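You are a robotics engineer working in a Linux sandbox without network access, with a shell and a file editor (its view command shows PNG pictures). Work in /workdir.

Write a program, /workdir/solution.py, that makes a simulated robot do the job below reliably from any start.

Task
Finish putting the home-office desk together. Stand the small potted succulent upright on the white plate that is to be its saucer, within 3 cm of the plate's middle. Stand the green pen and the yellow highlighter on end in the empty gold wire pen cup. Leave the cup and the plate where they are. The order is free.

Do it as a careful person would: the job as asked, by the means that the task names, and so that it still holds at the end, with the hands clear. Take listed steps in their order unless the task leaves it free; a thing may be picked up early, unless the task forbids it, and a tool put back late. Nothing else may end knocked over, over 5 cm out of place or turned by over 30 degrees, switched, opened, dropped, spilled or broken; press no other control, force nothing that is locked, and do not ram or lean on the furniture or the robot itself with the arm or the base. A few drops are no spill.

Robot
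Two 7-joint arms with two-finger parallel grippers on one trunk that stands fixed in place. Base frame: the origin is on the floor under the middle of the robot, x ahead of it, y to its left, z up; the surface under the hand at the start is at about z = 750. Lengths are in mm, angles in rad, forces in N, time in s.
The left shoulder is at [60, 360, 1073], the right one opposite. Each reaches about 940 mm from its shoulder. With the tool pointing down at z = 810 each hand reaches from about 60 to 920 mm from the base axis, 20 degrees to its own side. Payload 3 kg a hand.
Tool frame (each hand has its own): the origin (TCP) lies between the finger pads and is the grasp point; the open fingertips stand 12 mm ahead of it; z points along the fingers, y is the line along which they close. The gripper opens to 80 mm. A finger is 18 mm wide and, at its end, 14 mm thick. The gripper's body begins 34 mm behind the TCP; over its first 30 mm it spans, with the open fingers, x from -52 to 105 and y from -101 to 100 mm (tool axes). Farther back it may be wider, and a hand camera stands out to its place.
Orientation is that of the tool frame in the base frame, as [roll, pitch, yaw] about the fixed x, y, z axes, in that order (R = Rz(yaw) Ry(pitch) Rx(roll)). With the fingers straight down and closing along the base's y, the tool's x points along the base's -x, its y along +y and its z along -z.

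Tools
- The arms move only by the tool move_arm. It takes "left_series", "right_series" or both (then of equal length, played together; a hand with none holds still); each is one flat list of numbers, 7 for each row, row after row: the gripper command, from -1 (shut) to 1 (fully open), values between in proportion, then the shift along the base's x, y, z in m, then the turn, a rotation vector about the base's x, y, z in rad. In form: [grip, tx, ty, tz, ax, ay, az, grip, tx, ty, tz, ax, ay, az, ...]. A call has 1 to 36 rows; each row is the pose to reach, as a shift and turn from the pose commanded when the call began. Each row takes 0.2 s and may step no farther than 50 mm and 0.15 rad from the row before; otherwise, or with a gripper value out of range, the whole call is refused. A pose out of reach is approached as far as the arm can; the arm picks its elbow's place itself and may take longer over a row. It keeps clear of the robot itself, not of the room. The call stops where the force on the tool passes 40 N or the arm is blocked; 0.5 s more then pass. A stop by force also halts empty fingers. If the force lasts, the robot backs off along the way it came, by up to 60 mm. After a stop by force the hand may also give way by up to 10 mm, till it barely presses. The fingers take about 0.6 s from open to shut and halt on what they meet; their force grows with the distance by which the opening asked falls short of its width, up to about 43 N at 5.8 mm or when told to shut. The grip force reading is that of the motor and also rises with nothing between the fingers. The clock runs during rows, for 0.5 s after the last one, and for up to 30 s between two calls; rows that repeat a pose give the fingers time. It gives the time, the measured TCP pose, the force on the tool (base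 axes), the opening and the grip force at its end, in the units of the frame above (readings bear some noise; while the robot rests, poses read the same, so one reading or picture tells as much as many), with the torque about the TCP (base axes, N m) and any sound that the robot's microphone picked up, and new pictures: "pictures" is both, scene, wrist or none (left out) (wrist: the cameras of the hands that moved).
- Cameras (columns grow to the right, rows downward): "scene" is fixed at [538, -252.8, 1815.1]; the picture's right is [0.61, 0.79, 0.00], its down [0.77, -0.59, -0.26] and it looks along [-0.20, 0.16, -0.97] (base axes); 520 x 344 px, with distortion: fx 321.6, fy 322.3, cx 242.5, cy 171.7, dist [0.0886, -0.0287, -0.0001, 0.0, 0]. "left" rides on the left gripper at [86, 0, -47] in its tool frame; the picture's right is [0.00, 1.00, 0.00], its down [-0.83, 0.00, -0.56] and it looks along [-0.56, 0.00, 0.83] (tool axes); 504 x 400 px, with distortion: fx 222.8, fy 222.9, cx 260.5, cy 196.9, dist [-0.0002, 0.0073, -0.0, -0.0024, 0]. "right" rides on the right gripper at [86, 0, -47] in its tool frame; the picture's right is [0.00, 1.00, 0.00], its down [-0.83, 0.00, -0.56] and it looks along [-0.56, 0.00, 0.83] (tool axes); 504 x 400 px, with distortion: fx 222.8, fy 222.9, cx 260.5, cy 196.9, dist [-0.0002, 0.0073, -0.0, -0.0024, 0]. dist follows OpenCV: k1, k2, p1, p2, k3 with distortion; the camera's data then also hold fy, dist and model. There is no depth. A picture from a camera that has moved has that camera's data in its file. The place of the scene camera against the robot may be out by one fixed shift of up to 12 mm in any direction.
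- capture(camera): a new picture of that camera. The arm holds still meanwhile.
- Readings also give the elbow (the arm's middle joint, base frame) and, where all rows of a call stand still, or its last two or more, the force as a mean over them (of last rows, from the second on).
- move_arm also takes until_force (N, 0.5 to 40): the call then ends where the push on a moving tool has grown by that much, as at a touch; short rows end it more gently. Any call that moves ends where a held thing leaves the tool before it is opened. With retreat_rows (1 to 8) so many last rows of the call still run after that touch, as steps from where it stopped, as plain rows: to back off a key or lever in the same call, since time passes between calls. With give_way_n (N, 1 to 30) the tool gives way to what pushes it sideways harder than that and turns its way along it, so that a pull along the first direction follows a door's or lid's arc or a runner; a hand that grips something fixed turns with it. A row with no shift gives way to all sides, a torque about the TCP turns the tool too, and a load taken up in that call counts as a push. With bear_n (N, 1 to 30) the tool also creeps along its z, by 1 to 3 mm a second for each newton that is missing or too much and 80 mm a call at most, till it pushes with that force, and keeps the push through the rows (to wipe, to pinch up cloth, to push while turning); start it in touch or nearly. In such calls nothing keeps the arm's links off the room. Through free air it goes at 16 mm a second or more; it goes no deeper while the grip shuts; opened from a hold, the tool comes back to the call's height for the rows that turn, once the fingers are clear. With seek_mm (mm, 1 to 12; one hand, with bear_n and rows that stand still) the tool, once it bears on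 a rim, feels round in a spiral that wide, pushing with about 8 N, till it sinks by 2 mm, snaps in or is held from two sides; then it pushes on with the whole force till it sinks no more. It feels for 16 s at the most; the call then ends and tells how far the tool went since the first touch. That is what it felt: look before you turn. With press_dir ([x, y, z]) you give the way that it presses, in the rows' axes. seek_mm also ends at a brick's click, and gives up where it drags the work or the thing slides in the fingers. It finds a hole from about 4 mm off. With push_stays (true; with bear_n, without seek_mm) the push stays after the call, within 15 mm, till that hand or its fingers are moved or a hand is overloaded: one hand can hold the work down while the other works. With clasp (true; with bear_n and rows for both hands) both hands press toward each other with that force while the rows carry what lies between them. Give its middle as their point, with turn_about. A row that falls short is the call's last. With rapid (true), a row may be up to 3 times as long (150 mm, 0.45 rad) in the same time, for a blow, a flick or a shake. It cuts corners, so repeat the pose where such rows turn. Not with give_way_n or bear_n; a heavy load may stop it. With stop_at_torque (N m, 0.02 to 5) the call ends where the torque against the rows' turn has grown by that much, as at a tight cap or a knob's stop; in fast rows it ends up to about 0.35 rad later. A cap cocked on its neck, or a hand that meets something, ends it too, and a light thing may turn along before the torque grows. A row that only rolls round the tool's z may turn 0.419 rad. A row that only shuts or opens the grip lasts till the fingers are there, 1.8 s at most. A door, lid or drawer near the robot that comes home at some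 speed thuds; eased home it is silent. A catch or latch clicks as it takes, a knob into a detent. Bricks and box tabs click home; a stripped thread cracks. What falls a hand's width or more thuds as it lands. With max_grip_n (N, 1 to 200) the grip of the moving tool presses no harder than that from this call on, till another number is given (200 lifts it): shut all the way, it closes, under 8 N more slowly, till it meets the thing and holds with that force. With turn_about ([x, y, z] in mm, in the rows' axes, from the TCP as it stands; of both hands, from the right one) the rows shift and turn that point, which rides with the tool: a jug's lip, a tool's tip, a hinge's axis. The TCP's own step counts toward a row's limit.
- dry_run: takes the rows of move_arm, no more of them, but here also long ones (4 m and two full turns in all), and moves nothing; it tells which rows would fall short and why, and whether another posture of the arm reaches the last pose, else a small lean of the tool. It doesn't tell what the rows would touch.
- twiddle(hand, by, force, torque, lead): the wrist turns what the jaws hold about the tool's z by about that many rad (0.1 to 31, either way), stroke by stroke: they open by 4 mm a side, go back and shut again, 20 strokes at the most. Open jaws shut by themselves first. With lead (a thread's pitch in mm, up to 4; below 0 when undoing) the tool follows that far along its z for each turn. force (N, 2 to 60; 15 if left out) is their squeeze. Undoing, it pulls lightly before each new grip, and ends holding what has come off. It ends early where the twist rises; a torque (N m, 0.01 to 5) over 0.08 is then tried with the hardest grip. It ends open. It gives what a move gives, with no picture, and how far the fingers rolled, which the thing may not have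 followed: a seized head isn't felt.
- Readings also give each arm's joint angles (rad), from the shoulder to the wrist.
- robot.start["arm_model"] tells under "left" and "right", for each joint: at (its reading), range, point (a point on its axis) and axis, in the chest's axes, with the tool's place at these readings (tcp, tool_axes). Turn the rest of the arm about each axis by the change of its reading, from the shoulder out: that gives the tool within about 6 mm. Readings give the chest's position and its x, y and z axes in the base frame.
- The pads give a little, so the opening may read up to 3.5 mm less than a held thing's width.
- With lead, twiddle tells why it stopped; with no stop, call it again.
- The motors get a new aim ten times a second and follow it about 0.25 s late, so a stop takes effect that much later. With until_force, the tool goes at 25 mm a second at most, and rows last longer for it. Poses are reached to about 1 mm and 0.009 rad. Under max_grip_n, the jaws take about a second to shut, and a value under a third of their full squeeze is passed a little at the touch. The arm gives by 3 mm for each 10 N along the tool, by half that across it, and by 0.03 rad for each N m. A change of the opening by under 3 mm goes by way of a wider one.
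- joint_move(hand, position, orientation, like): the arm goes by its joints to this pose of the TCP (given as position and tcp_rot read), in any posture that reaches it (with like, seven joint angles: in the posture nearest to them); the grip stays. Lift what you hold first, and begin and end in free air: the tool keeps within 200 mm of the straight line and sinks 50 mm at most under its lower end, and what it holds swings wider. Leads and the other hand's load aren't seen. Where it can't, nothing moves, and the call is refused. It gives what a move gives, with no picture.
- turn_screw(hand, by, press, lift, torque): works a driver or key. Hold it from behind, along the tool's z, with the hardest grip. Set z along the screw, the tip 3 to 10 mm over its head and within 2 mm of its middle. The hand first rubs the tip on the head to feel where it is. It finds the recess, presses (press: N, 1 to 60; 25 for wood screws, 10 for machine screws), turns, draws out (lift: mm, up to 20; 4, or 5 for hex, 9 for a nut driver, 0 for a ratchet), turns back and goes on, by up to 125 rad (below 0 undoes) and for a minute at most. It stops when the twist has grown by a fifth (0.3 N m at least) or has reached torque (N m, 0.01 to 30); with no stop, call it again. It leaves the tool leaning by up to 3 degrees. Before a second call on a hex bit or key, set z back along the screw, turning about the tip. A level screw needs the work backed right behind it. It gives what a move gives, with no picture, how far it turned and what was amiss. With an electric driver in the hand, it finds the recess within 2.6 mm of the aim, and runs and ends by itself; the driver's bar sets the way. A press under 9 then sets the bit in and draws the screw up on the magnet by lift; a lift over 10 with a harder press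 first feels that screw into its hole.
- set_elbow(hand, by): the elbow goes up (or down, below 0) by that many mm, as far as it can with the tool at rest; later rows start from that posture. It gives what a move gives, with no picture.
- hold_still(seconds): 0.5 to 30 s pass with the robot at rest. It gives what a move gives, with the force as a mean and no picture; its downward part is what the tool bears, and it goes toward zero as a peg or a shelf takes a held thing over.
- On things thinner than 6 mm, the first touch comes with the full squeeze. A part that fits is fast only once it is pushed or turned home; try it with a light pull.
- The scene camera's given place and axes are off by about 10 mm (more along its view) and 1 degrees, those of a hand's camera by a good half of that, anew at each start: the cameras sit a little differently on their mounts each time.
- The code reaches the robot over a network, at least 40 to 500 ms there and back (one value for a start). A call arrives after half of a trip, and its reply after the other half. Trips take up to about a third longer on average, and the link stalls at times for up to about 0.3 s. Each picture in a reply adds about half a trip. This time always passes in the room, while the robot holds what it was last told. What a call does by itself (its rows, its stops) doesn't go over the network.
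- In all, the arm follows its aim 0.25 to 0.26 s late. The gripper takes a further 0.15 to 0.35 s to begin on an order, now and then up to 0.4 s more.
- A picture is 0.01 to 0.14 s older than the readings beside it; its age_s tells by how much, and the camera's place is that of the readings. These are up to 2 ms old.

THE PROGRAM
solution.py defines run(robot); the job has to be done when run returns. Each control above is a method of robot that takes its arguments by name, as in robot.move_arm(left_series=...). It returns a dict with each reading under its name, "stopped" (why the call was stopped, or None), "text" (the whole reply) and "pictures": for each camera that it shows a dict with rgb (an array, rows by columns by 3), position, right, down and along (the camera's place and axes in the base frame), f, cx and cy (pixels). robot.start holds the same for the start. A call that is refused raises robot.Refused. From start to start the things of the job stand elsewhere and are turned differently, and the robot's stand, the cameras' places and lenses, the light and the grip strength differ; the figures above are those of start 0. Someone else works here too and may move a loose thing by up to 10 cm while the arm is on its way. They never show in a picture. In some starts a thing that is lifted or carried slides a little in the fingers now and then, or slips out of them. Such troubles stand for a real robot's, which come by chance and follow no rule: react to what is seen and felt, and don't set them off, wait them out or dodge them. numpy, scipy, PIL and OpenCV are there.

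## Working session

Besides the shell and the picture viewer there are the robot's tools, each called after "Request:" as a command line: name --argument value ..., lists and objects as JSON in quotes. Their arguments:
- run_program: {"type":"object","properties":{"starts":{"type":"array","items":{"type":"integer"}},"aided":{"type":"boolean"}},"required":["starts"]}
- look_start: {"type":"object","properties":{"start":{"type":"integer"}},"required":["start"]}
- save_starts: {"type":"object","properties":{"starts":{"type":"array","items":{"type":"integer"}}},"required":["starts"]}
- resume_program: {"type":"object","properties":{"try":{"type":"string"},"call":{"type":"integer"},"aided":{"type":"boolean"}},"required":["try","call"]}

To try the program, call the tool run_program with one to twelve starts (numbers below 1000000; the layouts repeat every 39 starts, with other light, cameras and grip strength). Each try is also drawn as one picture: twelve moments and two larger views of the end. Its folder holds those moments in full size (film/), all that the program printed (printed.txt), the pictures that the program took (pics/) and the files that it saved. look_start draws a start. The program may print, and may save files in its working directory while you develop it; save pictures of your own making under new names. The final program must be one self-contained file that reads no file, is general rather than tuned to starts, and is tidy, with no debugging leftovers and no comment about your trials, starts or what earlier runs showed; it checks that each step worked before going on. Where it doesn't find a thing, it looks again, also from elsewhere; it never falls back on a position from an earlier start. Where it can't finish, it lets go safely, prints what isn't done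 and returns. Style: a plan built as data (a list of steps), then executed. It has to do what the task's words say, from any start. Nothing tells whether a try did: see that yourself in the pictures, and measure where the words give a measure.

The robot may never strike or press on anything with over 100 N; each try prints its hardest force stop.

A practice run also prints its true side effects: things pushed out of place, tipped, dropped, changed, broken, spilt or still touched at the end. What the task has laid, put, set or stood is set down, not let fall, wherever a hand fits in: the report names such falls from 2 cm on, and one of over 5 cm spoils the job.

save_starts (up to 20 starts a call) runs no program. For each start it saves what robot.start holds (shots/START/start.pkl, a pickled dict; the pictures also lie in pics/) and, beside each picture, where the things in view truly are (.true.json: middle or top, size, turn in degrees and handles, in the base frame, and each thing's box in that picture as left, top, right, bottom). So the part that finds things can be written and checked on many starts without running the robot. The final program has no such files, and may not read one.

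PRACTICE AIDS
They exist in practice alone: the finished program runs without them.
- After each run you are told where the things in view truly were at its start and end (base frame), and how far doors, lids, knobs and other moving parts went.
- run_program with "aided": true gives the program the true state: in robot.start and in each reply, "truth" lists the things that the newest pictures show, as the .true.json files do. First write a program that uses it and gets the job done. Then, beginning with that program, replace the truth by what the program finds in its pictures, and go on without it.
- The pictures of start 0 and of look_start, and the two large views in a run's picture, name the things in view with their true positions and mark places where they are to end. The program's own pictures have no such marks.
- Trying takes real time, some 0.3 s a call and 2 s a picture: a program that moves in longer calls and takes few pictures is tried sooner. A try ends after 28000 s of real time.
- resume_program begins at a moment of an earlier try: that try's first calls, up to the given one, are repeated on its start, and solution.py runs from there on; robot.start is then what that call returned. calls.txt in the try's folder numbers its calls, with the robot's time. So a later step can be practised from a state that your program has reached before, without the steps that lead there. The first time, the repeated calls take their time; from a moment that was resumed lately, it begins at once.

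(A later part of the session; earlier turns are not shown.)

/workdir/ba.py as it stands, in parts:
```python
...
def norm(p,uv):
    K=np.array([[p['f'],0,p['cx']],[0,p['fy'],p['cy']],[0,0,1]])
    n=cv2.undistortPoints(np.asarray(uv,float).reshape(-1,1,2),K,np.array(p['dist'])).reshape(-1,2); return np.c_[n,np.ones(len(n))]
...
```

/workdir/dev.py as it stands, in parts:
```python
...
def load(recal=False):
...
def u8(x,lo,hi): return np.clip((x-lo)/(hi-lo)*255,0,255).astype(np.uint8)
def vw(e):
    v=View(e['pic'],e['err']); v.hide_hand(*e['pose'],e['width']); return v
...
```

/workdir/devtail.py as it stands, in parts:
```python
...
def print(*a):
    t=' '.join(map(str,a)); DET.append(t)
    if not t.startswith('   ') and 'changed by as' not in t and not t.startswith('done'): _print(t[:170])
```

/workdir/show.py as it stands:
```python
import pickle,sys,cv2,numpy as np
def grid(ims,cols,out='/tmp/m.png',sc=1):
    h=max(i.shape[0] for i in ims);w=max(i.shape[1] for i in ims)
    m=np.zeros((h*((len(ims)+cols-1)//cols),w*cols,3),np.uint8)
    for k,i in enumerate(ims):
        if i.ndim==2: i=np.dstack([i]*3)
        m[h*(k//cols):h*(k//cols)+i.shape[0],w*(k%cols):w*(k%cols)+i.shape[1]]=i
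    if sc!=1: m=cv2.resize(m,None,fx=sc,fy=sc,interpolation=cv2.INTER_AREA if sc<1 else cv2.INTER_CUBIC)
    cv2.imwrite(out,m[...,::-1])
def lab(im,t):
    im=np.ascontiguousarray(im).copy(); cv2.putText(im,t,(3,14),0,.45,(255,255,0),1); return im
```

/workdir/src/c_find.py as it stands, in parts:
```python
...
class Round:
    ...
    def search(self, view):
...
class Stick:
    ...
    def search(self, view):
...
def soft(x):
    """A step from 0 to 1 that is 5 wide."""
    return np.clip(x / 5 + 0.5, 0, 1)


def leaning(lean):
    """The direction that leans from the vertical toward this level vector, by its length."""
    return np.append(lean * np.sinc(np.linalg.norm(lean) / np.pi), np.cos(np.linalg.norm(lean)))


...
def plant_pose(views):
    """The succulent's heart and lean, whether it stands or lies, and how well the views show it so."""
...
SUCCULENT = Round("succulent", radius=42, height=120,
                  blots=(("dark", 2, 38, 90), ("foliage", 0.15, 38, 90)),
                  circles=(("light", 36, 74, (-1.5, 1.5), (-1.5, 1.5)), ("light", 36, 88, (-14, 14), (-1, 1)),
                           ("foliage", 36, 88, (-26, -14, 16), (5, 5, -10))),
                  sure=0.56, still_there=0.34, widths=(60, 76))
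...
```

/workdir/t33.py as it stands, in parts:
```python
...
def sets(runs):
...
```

```bash
cd /workdir && cat src/a_head.py src/b_view.py src/g_plan.py; cat dev.py t33.py exp3.py devtail.py build.py
```

```text
"""Stands the succulent on the plate, and the highlighter and the pen in the pen cup.

Everything is found with the hand cameras. The desk is looked over before and after each step of PLAN,
and a step whose goal does not show is done again. Lengths are in mm, angles in rad, forces in N.
"""
import itertools
from dataclasses import dataclass
from typing import Callable

import cv2
import numpy as np
from scipy.ndimage import gaussian_filter1d
from scipy.optimize import minimize
from scipy.spatial.transform import Rotation

DESK = 750.0
UP = np.array([0.0, 0.0, 1.0])

# The hand's shape in its tool axes; the y of pads and fingers counts from the edge of the opening.
OPEN = 80.0
PAD_CORNERS = [(8.8, 1.2, 9.3), (8.8, 9.8, 9.3), (8.8, 9.4, -5.8),
               (-8.8, 8.4, -6.1), (-8.8, 0.3, -6.1), (-8.8, 0.3, -1.0)]
FINGER_OUTLINE = [(0, 11), (13, 11), (22, -10), (34, -34), (10, -34), (0, -10)]
HAND_BODY = np.array([*itertools.product((-32, 0, 32), np.linspace(-101, 101, 19), (-34, -52, -70, -90)),  # palm
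                      *itertools.product((-52, 45), (-45, -22, 0, 22, 45), (-44, -70, -100, -130)),  # wrist
                      *itertools.product((50, 68, 86, 105), (-22, 0, 22), (-38, -62))], float)  # camera
WRIST = np.array([(0, 0, -170), (0, 0, -210)], float)

# Poses of the left hand, mirrored for the right: x, y, z, heading, tilt.
TRAVEL = 1010.0  # the height at which a hand and a hanging pen clear the things on the desk
PARK = (400, 600, 1080, np.pi, 0)
VIEWPOINTS = [(520, 235, 1080, np.pi, 0.45), (500, 220, 1020, np.pi - 0.6, 0.3), (470, 20, 1060, np.pi, 0.3),
              (480, 420, 1060, np.pi, 0.3), (580, 120, 1080, np.pi, 0.1), (420, 200, 1040, np.pi, -0.1)]


def unit(angle):
    return np.array([np.cos(angle), np.sin(angle)])


def wrap(angle):
    return (angle + np.pi) % (2 * np.pi) - np.pi


def lift(xy, height):
    """The points so high over these places on the desk."""
    return np.concatenate([xy, np.full(np.shape(xy)[:-1] + (1,), DESK + height)], axis=-1)


def cost_of(option):
    return option[0]


# ---------------------------------------------------------------- pictures

def sample(image, uv):
    """The image's values at pixel places of any shape; 0 outside of it."""
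    flat = uv.reshape(-1, 2).astype(np.float32)
    padded = np.zeros((-(-len(flat) // 1024) * 1024, 2), np.float32)
    padded[:len(flat)] = flat
    values = cv2.remap(image, padded.reshape(-1, 1024, 2), None, cv2.INTER_LINEAR)
    return values.reshape(len(padded), -1)[:len(flat)].reshape(uv.shape[:-1] + image.shape[2:])


def gradient(image, sigma):
    smooth = cv2.GaussianBlur(image, (0, 0), sigma)
    return np.dstack(np.gradient(smooth)[::-1])


def climb(score, start, steps):
    """The nearest peak of a score, and its height."""
    simplex = np.vstack([start, start + np.diag(steps)])
    result = minimize(lambda x: -score(x), start, method="Nelder-Mead",
                      options=dict(initial_simplex=simplex, xatol=0.02, fatol=1e-4))
    return result.x, -result.fun


def roll_matrix(degrees):
    c, s = unit(np.radians(degrees))
    return np.array([[c, -s, 0], [s, c, 0], [0, 0, 1]])


class View:
    """A picture with its camera; `error` corrects the camera's place (in its own axes) and roll.

    Its brightness and colour images are taken relative to the desk, so that light and colour cast drop out.
    """

    def __init__(self, picture, error=np.zeros(4)):
        axes = np.column_stack([picture[k] for k in ("right", "down", "along")])
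        self.place = np.asarray(picture["position"], float) + axes @ error[:3]
        self.axes = axes @ roll_matrix(error[3])
        self.focal = np.array([picture["f"], picture.get("fy", picture["f"])])
        self.middle = np.array([picture["cx"], picture["cy"]])
        self.dist = np.asarray(picture.get("dist", np.zeros(5)), float)
        rgb = np.asarray(picture["rgb"], np.float32)
        grey = rgb.mean(axis=2)
        desk = np.median(rgb[grey >= np.percentile(grey, 60)], axis=0)
        red, green, blue = np.log(rgb / desk + 0.08).transpose(2, 0, 1)
        self.light = (red + green + blue) / 3
        self.green = green - red
        self.yellow = np.minimum(red, green) - blue
        self.leaf = cv2.GaussianBlur(green - (red + blue) / 2, (0, 0), 0.8)
        self.emerald = np.maximum(self.green - 0.04, 0)
        self.lemon = np.maximum(self.yellow + 2.7 * np.minimum(self.green, 0) + np.minimum(self.light + 0.75, 0), 0)
        self.dark = -self.light
        red, green, _ = np.log(cv2.GaussianBlur(rgb, (0, 0), 1.2) / desk + 0.02).transpose(2, 0, 1)
        self.foliage = green - red  # shows in nearly black leaves too
        self.inside = np.ones_like(grey)

    def hide(self, points):
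        """Leaves what lies behind the hull of these points out of what counts as seen."""
        cv2.fillConvexPoly(self.inside, cv2.convexHull(self.project(points).astype(np.int32)), 0)

    def hide_hand(self, place, axes, width):
        parts = [[(x, side * (width / 2 + y), z) for x in (-10, 10) for y, z in FINGER_OUTLINE] for side in (1, -1)]
        for part in parts + [list(itertools.product([30], (-100, 100), (-36, -50)))]:
            self.hide(np.array(part) @ axes.T + place)

    def pixels(self, local):
        """Where points given in the camera's axes show."""
        depth = local[..., 2]
        x, y = np.moveaxis(np.clip(local[..., :2] / np.maximum(depth, 1)[..., None], -1.6, 1.6), -1, 0)
        k1, k2, p1, p2, k3 = self.dist
        r2 = x * x + y * y
        radial = 1 + r2 * (k1 + r2 * (k2 + r2 * k3))
        bent = np.stack([x * radial + 2 * p1 * x * y + p2 * (r2 + 2 * x * x),
                         y * radial + 2 * p2 * x * y + p1 * (r2 + 2 * y * y)], axis=-1)
        return np.where(depth[..., None] > 1, bent * self.focal + self.middle, -99.0)

    def project(self, points):
        return self.pixels((points - self.place) @ self.axes)

    def read(self, image, xy, height):
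        """The image's values at these places, so high over the desk."""
        return sample(image, self.project(lift(xy, height)))


def pad_outline(width):
    """Points on the outline of the two dark finger pads, and the way it runs there (tool axes)."""
    corners = np.array(PAD_CORNERS, float) + [0, width / 2, 0]
    points, ways = [], []
    for side in (1, -1):
        for a, b in itertools.pairwise(corners * [1, side, 1]):
            points += list(np.linspace(a, b, 10)[2:-2])
            ways += [side * (b - a)] * 6
    return np.array(points), np.array(ways)


def camera_error(shots):
    """How far a hand camera sits off its given place and roll, from where it shows its finger pads.

    Each shot is a picture with the tool's place, its axes and the opening. Also gives the fit (0..1).
    """
    fits = []
    for picture, place, axes, width in shots:
        view = View(picture)
        points, ways = pad_outline(width)
        local = (points @ axes.T + place - view.place) @ view.axes
        run = view.pixels(local + 0.01 * ways @ axes.T @ view.axes) - view.pixels(local)
        outward = run[:, ::-1] * [1, -1] / np.linalg.norm(run, axis=1)[:, None]
        fits.append((view, local, outward, {blur: gradient(view.light, blur) * blur for blur in (1, 2)}))

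    def fit(shot, shift, roll, blur):
        view, local, outward, slopes = shot
        slope = sample(slopes[blur], view.pixels((local - shift) @ roll_matrix(roll)))
        return np.tanh(4 * (slope * outward).sum(-1)).mean(-1)

    across, along = np.arange(-20, 20.1, 1.25), np.arange(-30, 30.1, 2.0)
    shifts = np.stack(np.meshgrid(across, across, along), -1).reshape(-1, 1, 3)
    guess = np.append(shifts[np.argmax(sum(fit(shot, shifts, 0, 2) for shot in fits))], 0)
    errors = []
    for shot in fits:
        error = guess
        for blur in (2, 1):
            error, score = climb(lambda e: fit(shot, e[:3], e[3], blur), error, [0.6, 0.6, 1, 0.5])
        errors.append(np.append(error, score))
    errors = np.median(errors, axis=0)
    return errors[:4], errors[4]


# ---------------------------------------------------------------- the plan

TURN = 5  # after so many tries a step lets the others go first
TRIES = 4 * TURN


@dataclass(eq=False)
class Step:
    goal: str
    needs: tuple  # the things that must have been found
    do: Callable
    done: Callable


PLAN = [
    Step("stand the succulent on the plate", (SUCCULENT, PLATE), place_plant, plant_placed),
    Step("stand the highlighter in the cup", (HIGHLIGHTER, CUP),
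         lambda work: stand_stick(work, HIGHLIGHTER), lambda work: HIGHLIGHTER in work.in_cup),
    Step("stand the pen in the cup", (PEN, CUP),
         lambda work: stand_stick(work, PEN), lambda work: PEN in work.in_cup),
]


def carry_out(work, step):
    missing = [thing.name for thing in step.needs if not work.knows(thing)]
    if missing:
        raise Stuck(f"could not find the {' and the '.join(missing)}")
    step.do(work)


def attempt(work, what, action, times=1):
    """Runs the action until it goes through, at most so many times; gives its last trouble, or None."""
    last = None
    for _ in range(times):
        try:
            action()
            return None
        except (Trouble, work.robot.Refused) as trouble:
            print(f"{what}: {trouble}")
            last = trouble
    return last


def run(robot):
    work = Workplace(robot)
    tries = dict.fromkeys(PLAN, 0)
    attempt(work, "check the cameras", work.calibrate, times=3)
    while True:
        attempt(work, "look over the desk", work.survey, times=3)
        left = [step for step in PLAN if tries[step] < TRIES and not step.done(work)]
        if not left:
            break
        step = min(left, key=lambda step: tries[step] // TURN)
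        trouble = attempt(work, step.goal, lambda: carry_out(work, step))
        tries[step] += TURN if isinstance(trouble, Stuck) else 1
        for hand in work.hands:
            attempt(work, "let go", hand.let_go, times=2)
            attempt(work, "clear the hands", hand.park, times=2)
    for step in PLAN:
        print(f"{'done' if step.done(work) else 'not done'}: {step.goal}")
import glob,time,os
exec(''.join(open(f).read() for f in sorted(glob.glob('/workdir/src/*.py'))))
from show import *
np.set_printoptions(precision=1,suppress=True,linewidth=170)
def load(recal=False):
    S=[]; sh=pickle.load(open('shift.pkl','rb'))
    for f in sorted(glob.glob('runs/006*/data.pkl')):
        d=pickle.load(open(f,'rb')); s=int(f.split('start')[1][:-9]); T={}
        for c in ['scene','left','right']:
            for t in json.load(open(f'shots/{s}/pics/000_{c}.true.json'))['things']:
                if 'centre' in t and 'size' in t: T[t['name']]=t
        if recal:
            for h in ['left','right']: sh[f,h]=camera_error([(e['pic'],*e['pose'],e['width']) for e in d['log'] if e['hand']==h and e['tag'] in('survey','v2','v4')])[0]
        for e in d['log']:
            e['s']=s; e['err']=sh[f,e['hand']]; e['T']=dict(T)
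            if e['tag'] in('pot','plate','pen','highlighter','cup','cup_lo'): e['T']=d['truth']
            S.append(e)
    if recal: pickle.dump(sh,open('shift.pkl','wb'))
    return S
import json
def u8(x,lo,hi): return np.clip((x-lo)/(hi-lo)*255,0,255).astype(np.uint8)
def vw(e):
    v=View(e['pic'],e['err']); v.hide_hand(*e['pose'],e['width']); return v
TH={'potted succulent':SUCCULENT,'side plate':PLATE,'pen cup':CUP,'pen':PEN,'highlighter':HIGHLIGHTER}
def L(run): return pickle.load(open(glob.glob(f'runs/{run}*/log.pkl')[0],'rb'))
def shw(log,idx,cols=3,sc=1): grid([lab(log[i]['pic']['rgb'],f"{i} {log[i]['tag']} {log[i]['hand']}") for i in idx],cols,sc=sc)
from dev import *
def sets(runs):
    D=[]
    for f in runs:
        log=pickle.load(open(f,'rb')); ii=[i for i,e in enumerate(log) if e['tag']=='look_round_plant']
        for i in ii[::3]:
            T=log[i+2]['T']; p=T['potted succulent']; c=np.array(p['centre']); inw=np.array(T['side plate']['centre'])[:2]-c[:2]; inw/=np.linalg.norm(inw)+1e-9
            t=np.radians(p['tilt'])
            if t>1:
                d=unit(np.radians(p['yaw']+90)); inw=d*np.sign(d@inw)*(-1 if np.linalg.norm(np.array(T['side plate']['centre'])[:2]-c[:2])>99 else 1)
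            D.append((f[5:-8],i,log[i:i+3],c+25*leaning(inw*t),inw*t))
    return D
def overlay(e,heart,way):
    v=vw(e); mid=heart-30*way; u0=v.project(mid); S=3; R=62
    pts=mid+np.pad(patch(160,.5).reshape(-1,2),((0,0),(0,1))); rays=pts-v.place; rays/=np.linalg.norm(rays,axis=1)[:,None]
    parts=plant_parts(v.place,rays,heart,way); uv=(v.project(pts)-u0+R)*S
    M=np.float32([[S,0,(R-u0[0])*S],[0,S,(R-u0[1])*S]]); im=cv2.warpAffine(np.dstack([u8(v.yellow,-.05,.3)]*3),M,(2*R*S,2*R*S),flags=cv2.INTER_CUBIC)
    for p,c in zip(parts,((0,255,0),(0,128,255),(255,0,0))):
        q=uv[abs(p-.5)<.03].astype(int); q=q[(q.min(1)>=0)&(q.max(1)<2*R*S)]; im[q[:,1],q[:,0]]=c
    return im
if __name__=='__main__':
    D=sets(sorted(glob.glob('runs/020*/log.pkl'))); print(len(D))
    ims=[]
    for k in (0,1,8):
        n,i,es,h,l=D[k]; ims+=[overlay(e,h,leaning(l)) for e in es]+[cv2.resize(es[0]['pic']['rgb'],(372,372))]
    grid(ims,4)


def say(tag):
    t=TRUTH['potted succulent']; p=np.array(TRUTH['side plate']['centre']); c=np.array(t['centre']); _print(tag,'off',np.linalg.norm((c-p)[:2]).round(),'z',c[2],'tilt',t.get('tilt'))
_take=Hand.take
def take(self,thing,force):
    try: _take(self,thing,force)
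    finally: force>30 and _print(' take',self.pose.round(1),'w',self.read('width'),self.side[0])
Hand.take=take
_sd=set_down
def set_down(work,hand):
    hand.look(); say(f' held {hand.pose.round(1)} w {hand.read("width")}'); _sd(work,hand)
_pp=plant_pose
def plant_pose(v):
    r=_pp(v); t=TRUTH.get('potted succulent'); print(f'   pose {r[0]} {np.degrees(r[1])} {r[2]:.2f}'); _print(' fit err',(r[0]-25*leaning(r[1])-t['centre']).round(1),'lean',np.degrees(np.linalg.norm(r[1])).round(),f'{r[2]:.2f}'); return r
def run(robot):
    rng=np.random.default_rng(int(robot.start['left_position'][0]*10))
    work=Workplace(robot); work.calibrate()
    try:
        for d in OFFS:
            (topple if d>0 else tip)(work,d+rng.uniform(-4,4) if d>0 else (-d,rng)); work.handled.add(SUCCULENT)
            for k in range(4):
                work.survey(); say(f'd={d}')
                if plant_placed(work) or not work.knows(SUCCULENT): break
                attempt(work,'x',lambda:place_plant(work))
                for h in work.hands: h.let_go(); h.park()
            if not plant_placed(work): break
    finally: pickle.dump(LOG,open('log.pkl','wb')); open('det.txt','w').write('\n'.join(DET))
def topple(work,d):
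    for k in range(4):
        work.survey()
        try:
            hand=pick_plant(work); start=at_height(hand.pose,DESK+PLANT_GRIP+POT_LIFT); hand.move(start,step=10)
            way=start[:2]-work.places[PLATE]
            if np.linalg.norm(way)>50: WAY[:]=way/np.linalg.norm(way)
            way=WAY
            hand.move(np.append(work.places[PLATE]+(d+30)*way,start[2:]),step=16)
            hand.opening=OPEN; hand.held=None
            hand.play(route(hand.pose,[np.append(work.places[PLATE]+(d-10)*way,start[2:])],16)); hand.grip(OPEN)
            hand.release(OPEN); hand.park(); return
        except Trouble as t:
            _print('setup',str(t)[:60]); [h.let_go() for h in work.hands]; [h.park() for h in work.hands]
WAY=np.array([0,1.]); OFFS=(99,-1,-2,-1)
def tip(work,a):
    mode,rng=a
    try:
        work.survey()
        hand=pick_plant(work); start=at_height(hand.pose,DESK+PLANT_GRIP+POT_LIFT+8); hand.move(start,step=10)
        h=np.pi+rng.uniform(-1.5,1.5); t=rng.choice([-.75,.75]); fall=-np.sign(t)*unit(h)
        xy=work.places[PLATE]+(15*fall if mode==1 else 150*unit(rng.uniform(1.3,1.9)))
        if mode==2 and fall[1]<-.3: t=-t
        p=np.r_[xy,start[2],h,start[4]]; hand.move(p,step=16); p[4]+=t; hand.move(p,step=16)
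        hand.feel(at_height(p,830),2,step=3); hand.release(OPEN); hand.park()
    except Trouble as t:
        _print('setup',str(t)[:60]); [h.let_go() for h in work.hands]; [h.park() for h in work.hands]


import pickle, time
VERB=False; DET=[]; LOG=[]; TRUTH={}; T0=time.time()
np.set_printoptions(precision=2,suppress=True,linewidth=200)
_look=Hand.look
def look(self):
    import sys
    r=self.robot.capture(camera=self.side); pic=r['pictures'][self.side]
    for t in r.get('truth',[]):
        if 'centre' in t and 'size' in t: TRUTH[t['name']]=t
    f=sys._getframe(1); tag=f.f_code.co_name
    ends=f.f_locals.get('gripped') if tag=='stand_stick' else None
    if tag=='refind': tag='re_'+f.f_back.f_locals['thing'].name.split()[-1]
    LOG.append(dict(tag=tag,ends=ends,held=self.held and self.held.name,hand=self.side,pic=pic,pose=self.frame[:2],p5=self.pose,width=float(self.read('width')),err=self.camera_error,T=dict(TRUTH),time=self.reading['time'],in_cup={k.name:v for k,v in WORK[0].in_cup.items()},places={k.name:v for k,v in WORK[0].places.items()}))
    return self.view(pic,self.frame)
Hand.look=look
_play=Hand.play
def play(self,poses,**o):
    pred=self.arm.follow(self.read('joint angles'),poses)
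    r=_play(self,poses,**o)
    q=self.read('joint angles')
    if VERB or r or pred is None or abs(pred[0][-1]-q).max()>.15: print(f"{self.reading['time']:.0f} {self.side[0]} n={len(poses)}",poses[-1].round(1),'err',(self.pose-poses[-1])[:3].round(1),'w',self.read('width'),'F',self.read('ft_force'),'q',q,'dq',None if pred is None else abs(pred[0][-1]-q).max().round(2),(r or '')[:75])
    return r
Hand.play=play
_ref=Workplace.refind
def refind(self,hand,thing,**k):
    r=_ref(self,hand,thing,**k); DET.append(f'{len(LOG)-1} refind {thing.name} {self.places[thing]} {r:.1f}'); return r
Workplace.refind=refind
_st=standing
def standing(v,s,c):
    r=_st(v,s,c); DET.append(f'{len(LOG)-1} standing {s.name} {r[0][0]} {r[0][1]} {r[1]:.2f}'); return r
_slid=slid
def slid(v,f,s,e,m):
    r=_slid(v,f,s,e,m); DET.append(f'{len(LOG)-1} slid {(r[0]-e).ravel()} {r[1]:.2f} w {f[2]}'); return r
_cr=cup_is_round
def cup_is_round(w,h):
    r=_cr(w,h); DET.append(f'{len(LOG)-1} cup round {r} pose {h.pose}'); return r
_sv=Workplace.survey
def survey(self):
    _sv(self); DET.append(f'{len(LOG)-1} survey '+' '.join(f'{k.name[-5:]} {v.round(1)}' for k,v in self.places.items()))
    key=len(self.in_cup)
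    if EXTRA and key not in SEEN and CUP in self.places:
        SEEN.add(key); extra(self)
EXTRA=False; SEEN=set()
def extra(self):
    hand=self.hands[0]
    for o in ((20,165),(-40,125),(-90,0),(-40,-125),(20,-165))+(((20,-85),(-20,0),(20,85)) if not self.handled else ()):
        hand.travel(np.array([*self.places[CUP]+o,TRAVEL,np.pi,0.1])); hand.look()
    hand.park()
Workplace.survey=survey
WORK=[]
_init=Workplace.__init__
def init(self,robot): _init(self,robot); WORK.append(self)
Workplace.__init__=init
_run=run
def run(robot):
    try: _run(robot)
    finally:
        _print('t',WORK[0].hands[0].reading['time'],end=' ')
        pickle.dump(LOG,open('log.pkl','wb')); open('det.txt','w').write('\n'.join(DET)); print('real',round(time.time()-T0))
_print=print
def print(*a):
    t=' '.join(map(str,a)); DET.append(t)
    if not t.startswith('   ') and 'changed by as' not in t and not t.startswith('done'): _print(t[:170])
import glob,sys
s=''.join(open(f).read() for f in sorted(glob.glob('/workdir/src/*.py')))
if 'dev' in sys.argv: s+=open('/workdir/devtail.py').read()
open('/workdir/solution.py','w').write(s); compile(s,'s','exec')
```

```bash
cd /workdir && cat t34.py t35.py; diff src_v3/e_hand.py src/e_hand.py; diff src_v3/f_steps.py src/f_steps.py; ls runs | tail -40
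```

```text
from t33 import *
import t33, dev, sys
from multiprocessing import Pool
src=open('src/c_find.py').read(); src=src[src.index('def plant_parts'):src.index('def spot')]
src=src.replace('*POT_BAND','POT_BAND[0],POT_BAND[1]').replace('POT_WALL','Q["W"]').replace('POT_MOUTH','Q["R"]').replace('POT_RIM','Q["rim"]').replace('POT_BAND[0]','Q["b0"]').replace('POT_BAND[1]','Q["b1"]').replace('ROSETTE','Q["ros"]').replace('yellow - 0.12','yellow - Q["tan"]').replace('-leafy - tan, 2.5 * tan - 1','-leafy - Q["wt"]*tan, Q["wb"] * tan - Q["neg"]').replace('soft(40 *','soft(Q["k"] *')
exec(src)
Q=dict(W=39,R=36.5,rim=75.5,b0=3,b1=17,ros=32,tan=.12,wt=1,wb=2.5,neg=1,k=40)
D=sets(sorted(glob.glob('runs/020*/log.pkl')))
D=[d for k,d in enumerate(D) if k not in (3,6,10,11,13,16,20)]
def one(a):
    k,q=a; Q.update(q); n,i,es,h0,l0=D[k]; views=[vw(e) for e in es]
    sc=plant_score(views,h0,5); tries=[np.append(h0+[1,-1,1],l) for l in patch(120,10).reshape(-1,2) if np.linalg.norm(l-np.degrees(l0))<45]
    p,f=climb(plant_score(views,h0,3),max(tries,key=sc),[4]*5); w0=leaning(l0)
    return np.linalg.norm(p[:3]-h0),(p[:3]-h0)@w0,np.degrees(np.arccos(leaning(np.radians(p[3:]))@w0)),f
if __name__=='__main__':
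  print([round(np.degrees(np.linalg.norm(d[4]))) for d in D])
  with Pool(2) as pool:
    for ch in eval(sys.argv[1]):
        Q.update(ch); E=np.array(pool.map(one,[(k,dict(Q)) for k in range(len(D))]))
        print(ch,'pos',E[:,0].mean().round(1),E[:,0].max().round(1),'along',E[:,1].mean().round(1),'ang',E[:,2].round().astype(int),'fit',E[:,3].min().round(2),flush=True)
from t34 import *
Q.update(tan=.09,ros=30)
ims=[]
for k in (1,4,5):
    n,i,es,h0,l0=D[k]; views=[vw(e) for e in es]
    sc=plant_score(views,h0,3); shots=sc.__closure__[0].cell_contents
    for l in ([0,0],[-3,0],[-10,0],[-20,0]):
        h,f=climb(lambda q:sc(np.r_[q,l]),h0,[3]*3)
        print(n,l,(h-h0).round(1),round(f,3),(100*np.mean([np.sum(plant_parts(eye,rays,h,leaning(np.radians(l)))*w,axis=1) for eye,rays,w in shots],axis=0)).round(1))
    t33.plant_parts=plant_parts
    ims+=[overlay(e,h0,leaning(l0)) for e in es]
grid(ims,3)
144a145
>         self.askew = None  # the succulent's heart and lean, unless it stands on flat ground
162c163
<         found, self.places, self.in_cup = {}, {}, {}
---
>         found, self.places, self.in_cup, self.askew = {}, {}, {}, None
176a178,179
>             if PLATE in self.places and (SUCCULENT in self.handled or SUCCULENT not in self.places):
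>                 self.look_round_plant()
195a199,218
> 
>     def look_round_plant(self):
>         """Finds whether the succulent stands on flat ground, leans on the plate's rim or lies."""
>         middle = self.places.get(SUCCULENT, self.places[PLATE])
>         hand, views = self.hands[int(middle[1] < 0)], []
>         for x, y, turn in ((10, 150, -1.0), (-60, 0, 0), (10, -150, 1.0)):
>             hand.travel(np.array([*middle + (x, y), TRAVEL, np.pi + turn, 0.1]))
>             views.append(hand.look())
>         hand.park()
>         heart, lean, fit = plant_pose(views)
>         if fit > 0.4:
>             self.places[SUCCULENT] = heart[:2]
>             if heart[2] < DESK + 68 or 30 < self.off_centre() < 135:
>                 self.askew = heart, lean
>             else:
>                 self.askew = None
>                 self.handled.discard(SUCCULENT)
> 
>     def off_centre(self):
>         return np.linalg.norm(self.places[SUCCULENT] - self.places[PLATE])
10,13d9
< def off_centre(work):
<     return np.linalg.norm(work.places[SUCCULENT] - work.places[PLATE])
< 
< 
16c12
<     base = PLATE_FLOOR if off_centre(work) < PLATE.radius + SUCCULENT.radius else 0
---
>     base = PLATE_FLOOR if work.off_centre() < PLATE.radius else 0
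67c63,68
< def place_plant(work):
---
> def set_down(work, hand):
>     hand.feel(np.append(lift(work.places[PLATE], PLANT_GRIP - 2), hand.pose[3:]), 2, step=2)
>     hand.release(OPEN)
> 
> 
> def carry_plant(work):
80,81c81
<             hand.feel(np.append(lift(work.places[PLATE], PLANT_GRIP - 2), start[3:]), 2, step=2)
<             hand.release(OPEN)
---
>             set_down(work, hand)
85a86,133
> def turned_upright(grasp, heading, tilt):
>     """The poses that lift a leaning or lying succulent off its support and turn it upright."""
>     return [raised(grasp, 10 + 16 * (grasp[4] - tilt)),
>             np.append(lift(grasp[:2], PLANT_GRIP + POT_LIFT), [heading, tilt])]
> 
> 
> def righting_options(work):
>     """Ways to take a leaning or lying succulent: cost, hand, grasp, and the heading and tilt that put it upright."""
>     heart, lean = work.askew
>     for hand, tilt, turn in itertools.product(work.hands, (0, -0.6, -0.75, -0.9, -1.05), (0, -1, 1)):
>         for heading in headings_like(np.arctan2(-lean[1], -lean[0])):
>             grasp = np.append(heart + (6 - 2 * tilt) * leaning(lean), [heading, np.linalg.norm(lean) + tilt])
>             goals = [at_height(hand.pose, TRAVEL), at_height(grasp, TRAVEL), grasp,
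>                      *turned_upright(grasp, heading + turn, tilt)]
>             obstacles = work.obstacles(hand, but=(SUCCULENT,))
>             cost, joints = work.rehearse(hand, hand.read("joint angles"), route(hand.pose, goals), OPEN, obstacles)
>             if cost < np.inf:
>                 cost += min(map(cost_of, carry_options(work, hand, joints, goals[-1])))
>                 yield cost + 2 * abs(turn) - 4 * tilt, hand, grasp, heading + turn, tilt
> 
> 
> def right_plant(work):
>     """Takes the succulent as it leans or lies, turns it upright and stands it on the plate."""
>     hand, grasp, heading, tilt = cheapest(righting_options(work), "take the fallen succulent")
>     heart, lean = work.askew
>     hand.opening = OPEN
>     hand.travel(at_height(grasp, TRAVEL), raised(grasp, 90))
>     score = plant_score([hand.look()], heart, 3)
>     xy, fit = climb(lambda xy: score(np.r_[xy, heart[2], np.degrees(lean)]), heart[:2], [4, 4])
>     if fit < 0.3 or np.linalg.norm(xy - heart[:2]) > 12:
>         raise Trouble("the succulent is not where it was")
>     grasp[:2] += (xy - heart[:2]) / 2
>     hand.move(raised(grasp, 50), step=10)
>     hand.feel(grasp, 3, step=4)
>     if hand.pose[2] > grasp[2] + 8:
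>         raise Trouble("the fingers did not get round the succulent")
>     hand.take(SUCCULENT, 35)
>     hand.move(*turned_upright(grasp, heading, tilt), step=8)
>     goals, = cheapest(carry_options(work, hand, hand.read("joint angles"), hand.pose), "carry the succulent")
>     hand.move(*goals, step=16)
>     set_down(work, hand)
> 
> 
> def place_plant(work):
>     work.handled.add(SUCCULENT)
>     (right_plant if work.askew else carry_plant)(work)
> 
> 
87c135
<     return work.knows(SUCCULENT) and work.knows(PLATE) and off_centre(work) < 18
---
>     return work.knows(SUCCULENT) and work.knows(PLATE) and not work.askew and work.off_centre() < 18
014_start79
014_start80
014_start81
014_start82
014_start83
014_start85
014_start86
014_start87
014_start88
014_start89
014_start90
015_start79
015_start84
015_start92
015_start93
015_start94
015_start95
015_start97
015_start98
016_start14
016_start8
017_start14
018_start14
019_start0
019_start1
019_start10
019_start2
019_start3
019_start4
019_start5
019_start6
019_start7
019_start9
020_start12
020_start3
020_start5
021_start1
021_start16
021_start21
021_start24
```

```bash
cd /workdir && cp -r src src_v4a && cat > t36.py <<'EOF'
from t33 import *
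import sys
from multiprocessing import Pool
D=sets(sorted(glob.glob('runs/02[01]*/log.pkl')))
def one(k):
    n,i,es,h0,l0=D[k]; views=[vw(e) for e in es]
    t=time.time(); r=plant_pose(views); p=es[2]['T']['potted succulent']
    h,l,f=r[:3]
    c=h-25*leaning(l)
    return f"{k} {n} {i} true {np.array(p['centre']).round()} tilt {p['tilt']} | err {np.linalg.norm(c-p['centre']):.0f} z {h[2]:.0f} lean {np.degrees(np.linalg.norm(l)):.0f} dir {np.degrees(np.arctan2(l[1],l[0])):.0f} (yaw+90 {p['yaw']+90:.0f}) fit {f:.2f} {time.time()-t:.1f}s"
if __name__=='__main__':
    ks=eval(sys.argv[1]) if len(sys.argv)>1 else range(len(D))
    with Pool(2) as pool:
        for s in pool.imap(one,ks): print(s,flush=True)
EOF
OMP_NUM_THREADS=1 timeout 560 python t36.py
```

```text
0 020_start12 7 true [ 416. -230.  824.] tilt 22 | err 3 z 845 lean 21 dir -111 (yaw+90 -18) fit 0.75 6.4s
1 020_start12 14 true [ 387. -292.  816.] tilt 0 | err 4 z 838 lean 1 dir 62 (yaw+90 -18) fit 0.68 6.3s
2 020_start12 24 true [ 465. -117.  790.] tilt 90 | err 4 z 787 lean 93 dir 66 (yaw+90 68) fit 0.92 7.6s
3 020_start12 31 true [ 383. -287.  816.] tilt 0 | err 3 z 838 lean 1 dir 34 (yaw+90 44) fit 0.70 5.1s
4 020_start12 41 true [ 415. -228.  824.] tilt 24 | err 3 z 845 lean 22 dir -109 (yaw+90 51) fit 0.74 6.5s
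5 020_start12 48 true [ 384. -291.  816.] tilt 0 | err 4 z 838 lean 1 dir 97 (yaw+90 50) fit 0.71 6.3s
6 020_start3 7 true [ 460. -217.  824.] tilt 24 | err 127 z 809 lean 167 dir 17 (yaw+90 1) fit 1.46 9.2s
7 020_start3 14 true [ 442. -284.  816.] tilt 0 | err 2 z 841 lean 1 dir 88 (yaw+90 0) fit 0.70 7.0s
8 020_start3 24 true [492. -86. 790.] tilt 90 | err 2 z 790 lean 92 dir 77 (yaw+90 78) fit 0.90 5.5s
9 020_start3 31 true [ 438. -276.  816.] tilt 0 | err 135 z 812 lean 194 dir -68 (yaw+90 55) fit 1.64 7.5s
10 020_start3 41 true [ 470. -187.  830.] tilt 0 | err 1 z 855 lean 1 dir 143 (yaw+90 56) fit 0.73 7.8s
11 020_start3 48 true [ 428. -305.  816.] tilt 0 | err 2 z 841 lean 2 dir 103 (yaw+90 56) fit 0.73 5.9s
12 020_start3 58 true [ 435. -279.  816.] tilt 0 | err 2 z 842 lean 1 dir 128 (yaw+90 56) fit 0.72 5.0s
13 020_start5 7 true [ 494. -313.  824.] tilt 20 | err 2 z 847 lean 19 dir -106 (yaw+90 11) fit 0.78 7.1s
14 020_start5 14 true [ 478. -379.  816.] tilt 0 | err 2 z 840 lean 0 dir 136 (yaw+90 66) fit 0.73 6.4s
15 020_start5 24 true [ 503. -279.  830.] tilt 0 | err 4 z 853 lean 1 dir 112 (yaw+90 68) fit 0.74 7.8s
16 020_start5 31 true [ 491. -405.  816.] tilt 0 | err 3 z 840 lean 1 dir 81 (yaw+90 122) fit 0.73 5.9s
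17 020_start5 38 true [ 455. -361.  816.] tilt 0 | err 4 z 839 lean 1 dir 122 (yaw+90 65) fit 0.73 8.3s
18 020_start5 48 true [ 473. -375.  816.] tilt 0 | err 3 z 839 lean 1 dir 144 (yaw+90 65) fit 0.73 5.3s
19 020_start5 58 true [ 494. -312.  824.] tilt 22 | err 1 z 847 lean 22 dir -106 (yaw+90 68) fit 0.77 6.1s
20 020_start5 65 true [ 477. -380.  816.] tilt 0 | err 3 z 840 lean 1 dir 139 (yaw+90 125) fit 0.73 6.1s
21 021_start1 7 true [ 482. -203.  790.] tilt 90 | err 5 z 791 lean 96 dir 64 (yaw+90 243) fit 1.62 7.6s
22 021_start1 14 true [ 407. -363.  816.] tilt 0 | err 3 z 842 lean 2 dir 64 (yaw+90 235) fit 0.72 6.0s
23 021_start1 24 true [ 401. -343.  796.] tilt 90 | err 2 z 796 lean 93 dir 115 (yaw+90 113) fit 1.05 8.0s
24 021_start1 31 true [ 411. -366.  816.] tilt 0 | err 3 z 842 lean 2 dir 79 (yaw+90 169) fit 0.75 6.4s
25 021_start1 41 true [ 387. -193.  790.] tilt 90 | err 3 z 788 lean 97 dir 101 (yaw+90 -80) fit 0.97 7.5s
26 021_start1 48 true [ 411. -362.  816.] tilt 0 | err 3 z 842 lean 2 dir 71 (yaw+90 -69) fit 0.72 7.3s
27 021_start1 58 true [ 456. -361.  796.] tilt 90 | err 3 z 794 lean 95 dir -53 (yaw+90 127) fit 1.40 6.7s
28 021_start1 63 true [ 456. -361.  796.] tilt 90 | err 2 z 794 lean 95 dir -53 (yaw+90 127) fit 1.39 7.7s
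29 021_start1 68 true [ 456. -361.  796.] tilt 90 | err 2 z 794 lean 95 dir -53 (yaw+90 127) fit 1.40 7.3s
30 021_start1 73 true [ 456. -361.  796.] tilt 90 | err 2 z 794 lean 95 dir -53 (yaw+90 127) fit 1.38 7.5s
31 021_start16 2 true [645. -13. 810.] tilt 0 | err 379 z 788 lean 149 dir 121 (yaw+90 25) fit 3.16 7.7s
32 021_start16 8 true [645. -13. 810.] tilt 0 | err 376 z 795 lean 137 dir 124 (yaw+90 25) fit 3.30 7.7s
33 021_start16 14 true [645. -13. 810.] tilt 0 | err 370 z 778 lean 133 dir 119 (yaw+90 25) fit 3.26 11.6s
34 021_start16 20 true [645. -13. 810.] tilt 0 | err 378 z 793 lean 136 dir 126 (yaw+90 25) fit 3.31 8.0s
35 021_start16 26 true [645. -13. 810.] tilt 0 | err 377 z 798 lean 134 dir 126 (yaw+90 25) fit 3.11 8.5s
36 021_start16 31 true [645. -13. 810.] tilt 0 | err 357 z 782 lean 135 dir 105 (yaw+90 25) fit 3.25 12.7s
37 021_start16 36 true [645. -13. 810.] tilt 0 | err 382 z 800 lean 133 dir 132 (yaw+90 25) fit 3.27 9.8s
38 021_start16 41 true [645. -13. 810.] tilt 0 | err 381 z 785 lean 150 dir 119 (yaw+90 25) fit 3.10 10.2s
39 021_start21 11 true [ 568. -192.  790.] tilt 90 | err 396 z 945 lean 51 dir 114 (yaw+90 235) fit 1.12 7.0s
40 021_start21 17 true [ 568. -192.  790.] tilt 90 | err 370 z 905 lean 105 dir 91 (yaw+90 235) fit 1.22 6.4s
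41 021_start21 23 true [ 568. -192.  790.] tilt 90 | err 293 z 1026 lean 47 dir 126 (yaw+90 235) fit 1.45 5.8s
42 021_start21 29 true [ 568. -192.  790.] tilt 90 | err 343 z 977 lean 54 dir 116 (yaw+90 235) fit 1.25 8.9s
43 021_start24 7 true [ 368. -155.  790.] tilt 90 | err 4 z 785 lean 93 dir 112 (yaw+90 114) fit 0.99 5.6s
44 021_start24 14 true [ 440. -325.  816.] tilt 0 | err 3 z 838 lean 1 dir -13 (yaw+90 48) fit 0.82 7.0s
45 021_start24 24 true [ 439. -296.  796.] tilt 90 | err 3 z 792 lean 93 dir 124 (yaw+90 -56) fit 1.12 5.4s
46 021_start24 31 true [ 440. -324.  816.] tilt 0 | err 3 z 838 lean 1 dir -26 (yaw+90 11) fit 0.81 5.8s
47 021_start24 41 true [ 462. -331.  816.] tilt 0 | err 3 z 838 lean 1 dir -15 (yaw+90 11) fit 0.82 5.7s
48 021_start24 51 true [ 441. -322.  816.] tilt 0 | err 4 z 837 lean 1 dir 19 (yaw+90 11) fit 0.81 5.8s
49 021_start24 61 true [ 408. -334.  795.] tilt 90 | err 2 z 793 lean 92 dir -102 (yaw+90 77) fit 1.32 5.7s
50 021_start24 68 true [ 441. -321.  816.] tilt 0 | err 3 z 838 lean 1 dir -8 (yaw+90 180) fit 0.82 4.9s
```

```bash
cd /workdir && cat > t37.py <<'EOF'
from t33 import *
D=sets(sorted(glob.glob('runs/02[01]*/log.pkl')))
ims=[]
for k,j in ((6,1),(31,1),(39,1),(27,0)):
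    n,i,es,h0,l0=D[k]; e=es[j]; v=vw(e)
    leafy = soft(12 * (v.dark - 0.7)) * (0.7 + 0.3 * soft(50 * (v.foliage - 0.06)))
    tan = soft(40 * (v.yellow - 0.09)) * (1 - leafy)
    leafy2 = leafy*soft(40*(v.foliage+0.09))
    tan2 = soft(40 * (v.yellow - 0.09)) *soft(20*(0.5-v.yellow))* soft(20*(0.45-v.dark))
    ims+=[e['pic']['rgb'],np.dstack([u8(tan,0,1),u8(leafy,0,1),u8(1-v.inside,0,3)]),np.dstack([u8(tan2,0,1),u8(leafy2,0,1),u8(1-v.inside,0,3)])]
grid(ims,3)
EOF
python t37.py
```

```text
(no output)
```

View /tmp/m.png

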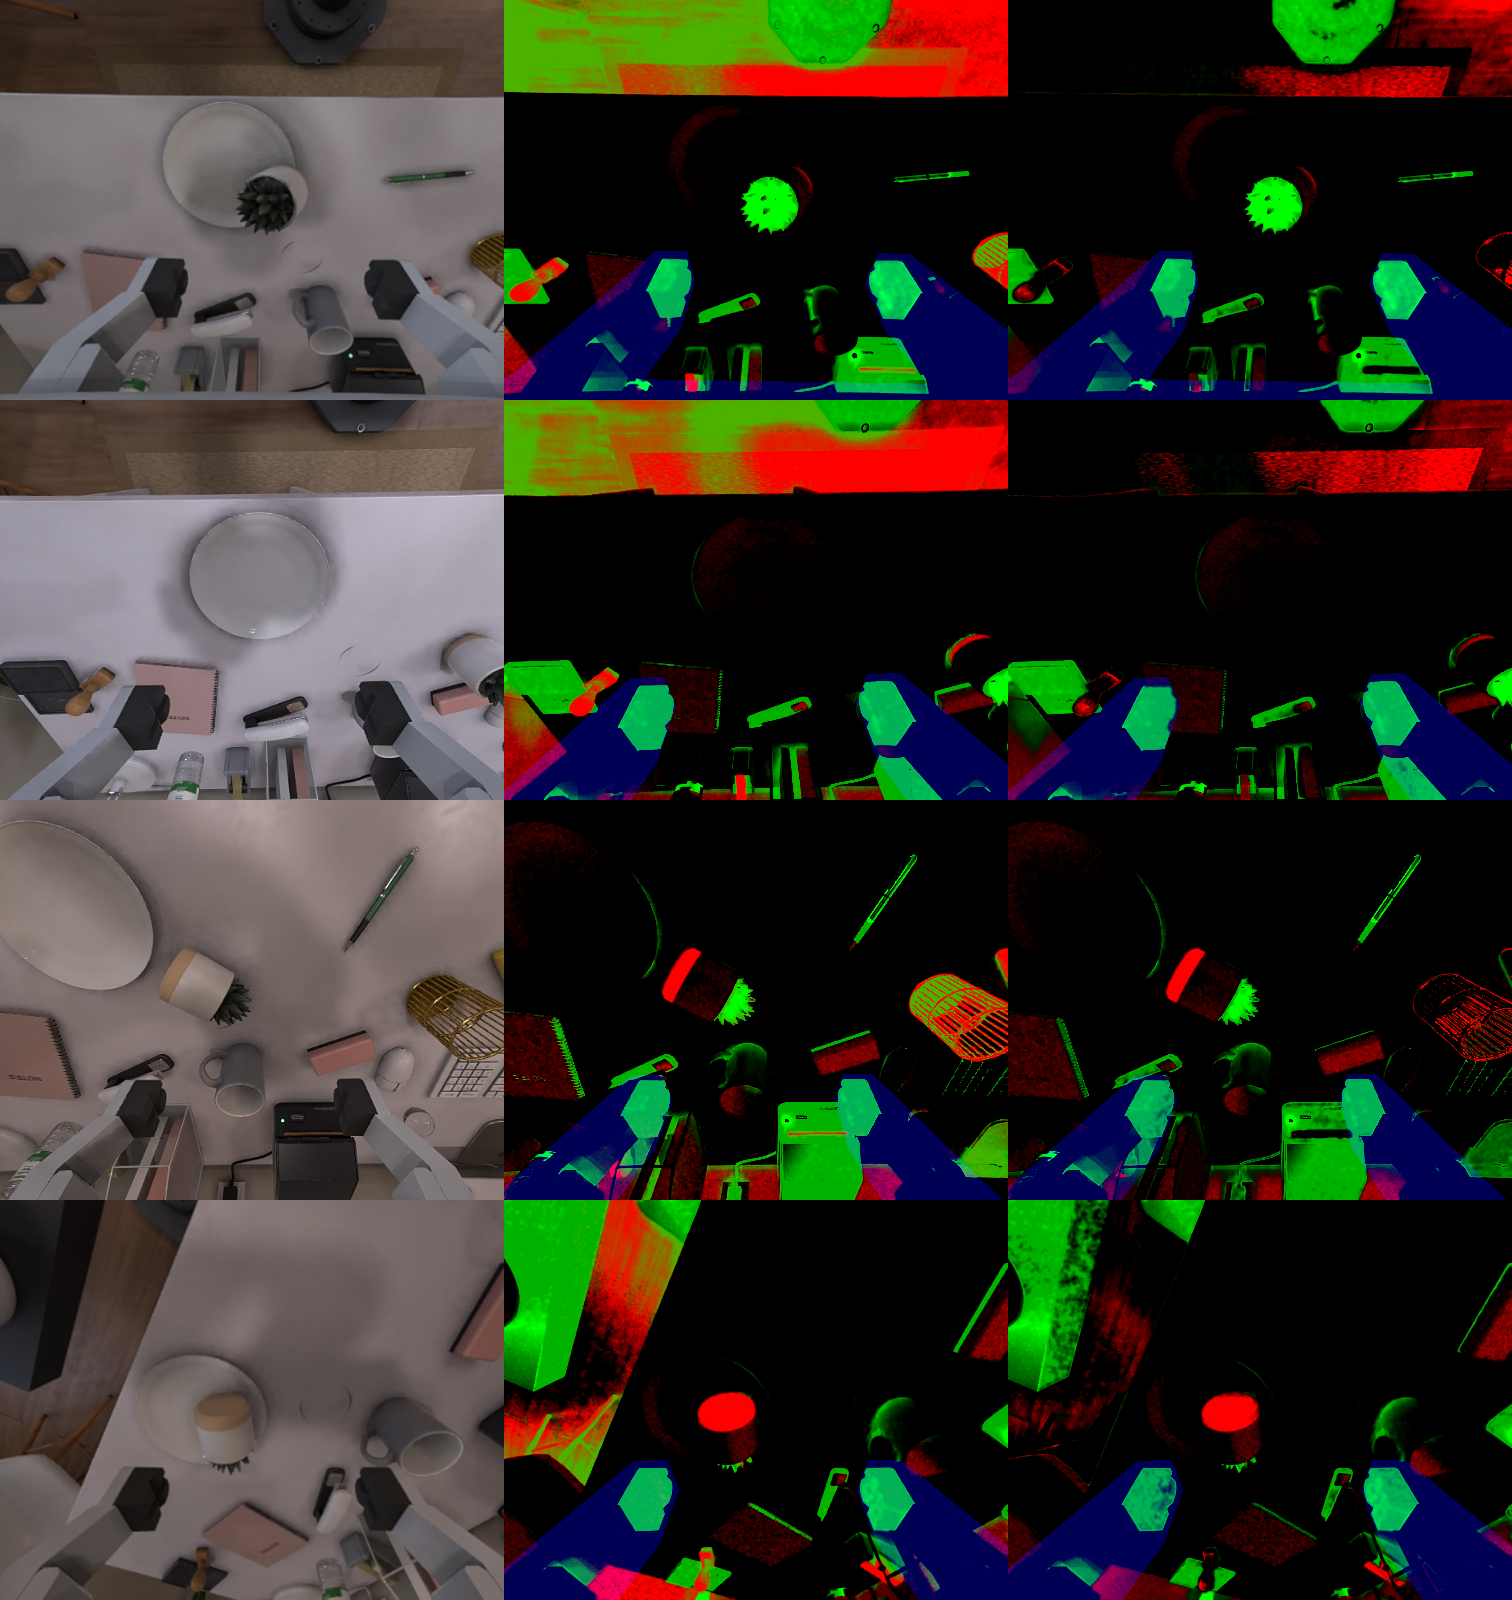

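```bash
cd /workdir && cat > t38.py <<'EOF'
from dev import *
from multiprocessing import Pool
def one(f):
    log=pickle.load(open(f,'rb')); out=[]
    for i,e in enumerate(log):
        if e['tag']!='survey': continue
        # truth of the pot as of the next inspection
        nxt=[x for x in log[i:i+6] if x['tag']=='look_round_plant']
        p=(nxt[min(2,len(nxt)-1)] if nxt else e)['T'].get('potted succulent')
        if not p or p['tilt']<5: continue
        v=vw(e); place,score=max(SUCCULENT.search(v),key=lambda f:f[1])
        out.append(f"{f[5:-8]} {i} {e['hand'][0]} tilt {p['tilt']} score {score:.2f} d {np.linalg.norm(place-p['centre'][:2]):.0f}")
    return out
if __name__=='__main__':
    with Pool(2) as pool:
        for o in pool.imap(one,sorted(glob.glob('runs/02[01]*/log.pkl'))): print(' | '.join(s.split(' ',1)[1] for s in o))
EOF
OMP_NUM_THREADS=1 python t38.py
```

```text
5 l tilt 22 score 0.32 d 387 | 6 r tilt 22 score 0.72 d 10 | 22 l tilt 90 score 0.64 d 56 | 23 r tilt 90 score 0.32 d 180 | 39 l tilt 24 score 0.30 d 443 | 40 r tilt 24 score 0.72 d 11
5 l tilt 24 score 0.31 d 370 | 6 r tilt 24 score 0.77 d 5 | 22 l tilt 90 score 0.64 d 52 | 23 r tilt 90 score 0.40 d 328
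5 l tilt 20 score 0.33 d 538 | 6 r tilt 20 score 0.74 d 12 | 56 l tilt 22 score 0.31 d 539 | 57 r tilt 22 score 0.74 d 13
5 l tilt 90 score 0.42 d 78 | 6 r tilt 90 score 0.42 d 296 | 22 l tilt 90 score 0.26 d 547 | 23 r tilt 90 score 0.48 d 40 | 39 l tilt 90 score 0.41 d 78 | 40 r tilt 90 score 0.40 d 388 | 56 l tilt 90 score 0.26 d 579 | 57 r tilt 90 score 0.42 d 384 | 61 l tilt 90 score 0.26 d 577 | 62 r tilt 90 score 0.42 d 383 | 66 l tilt 90 score 0.25 d 584 | 67 r tilt 90 score 0.44 d 384 | 71 l tilt 90 score 0.25 d 583 | 72 r tilt 90 score 0.42 d 384

9 l tilt 90 score 0.59 d 66 | 10 r tilt 90 score 0.37 d 265 | 15 l tilt 90 score 0.59 d 67 | 16 r tilt 90 score 0.38 d 264 | 21 l tilt 90 score 0.56 d 84 | 22 r tilt 90 score 0.44 d 264 | 27 l tilt 90 score 0.59 d 66 | 28 r tilt 90 score 0.37 d 264
5 l tilt 90 score 0.57 d 63 | 6 r tilt 90 score 0.45 d 400 | 22 l tilt 90 score 0.28 d 508 | 23 r tilt 90 score 0.48 d 41 | 59 l tilt 90 score 0.26 d 538 | 60 r tilt 90 score 0.33 d 192
```

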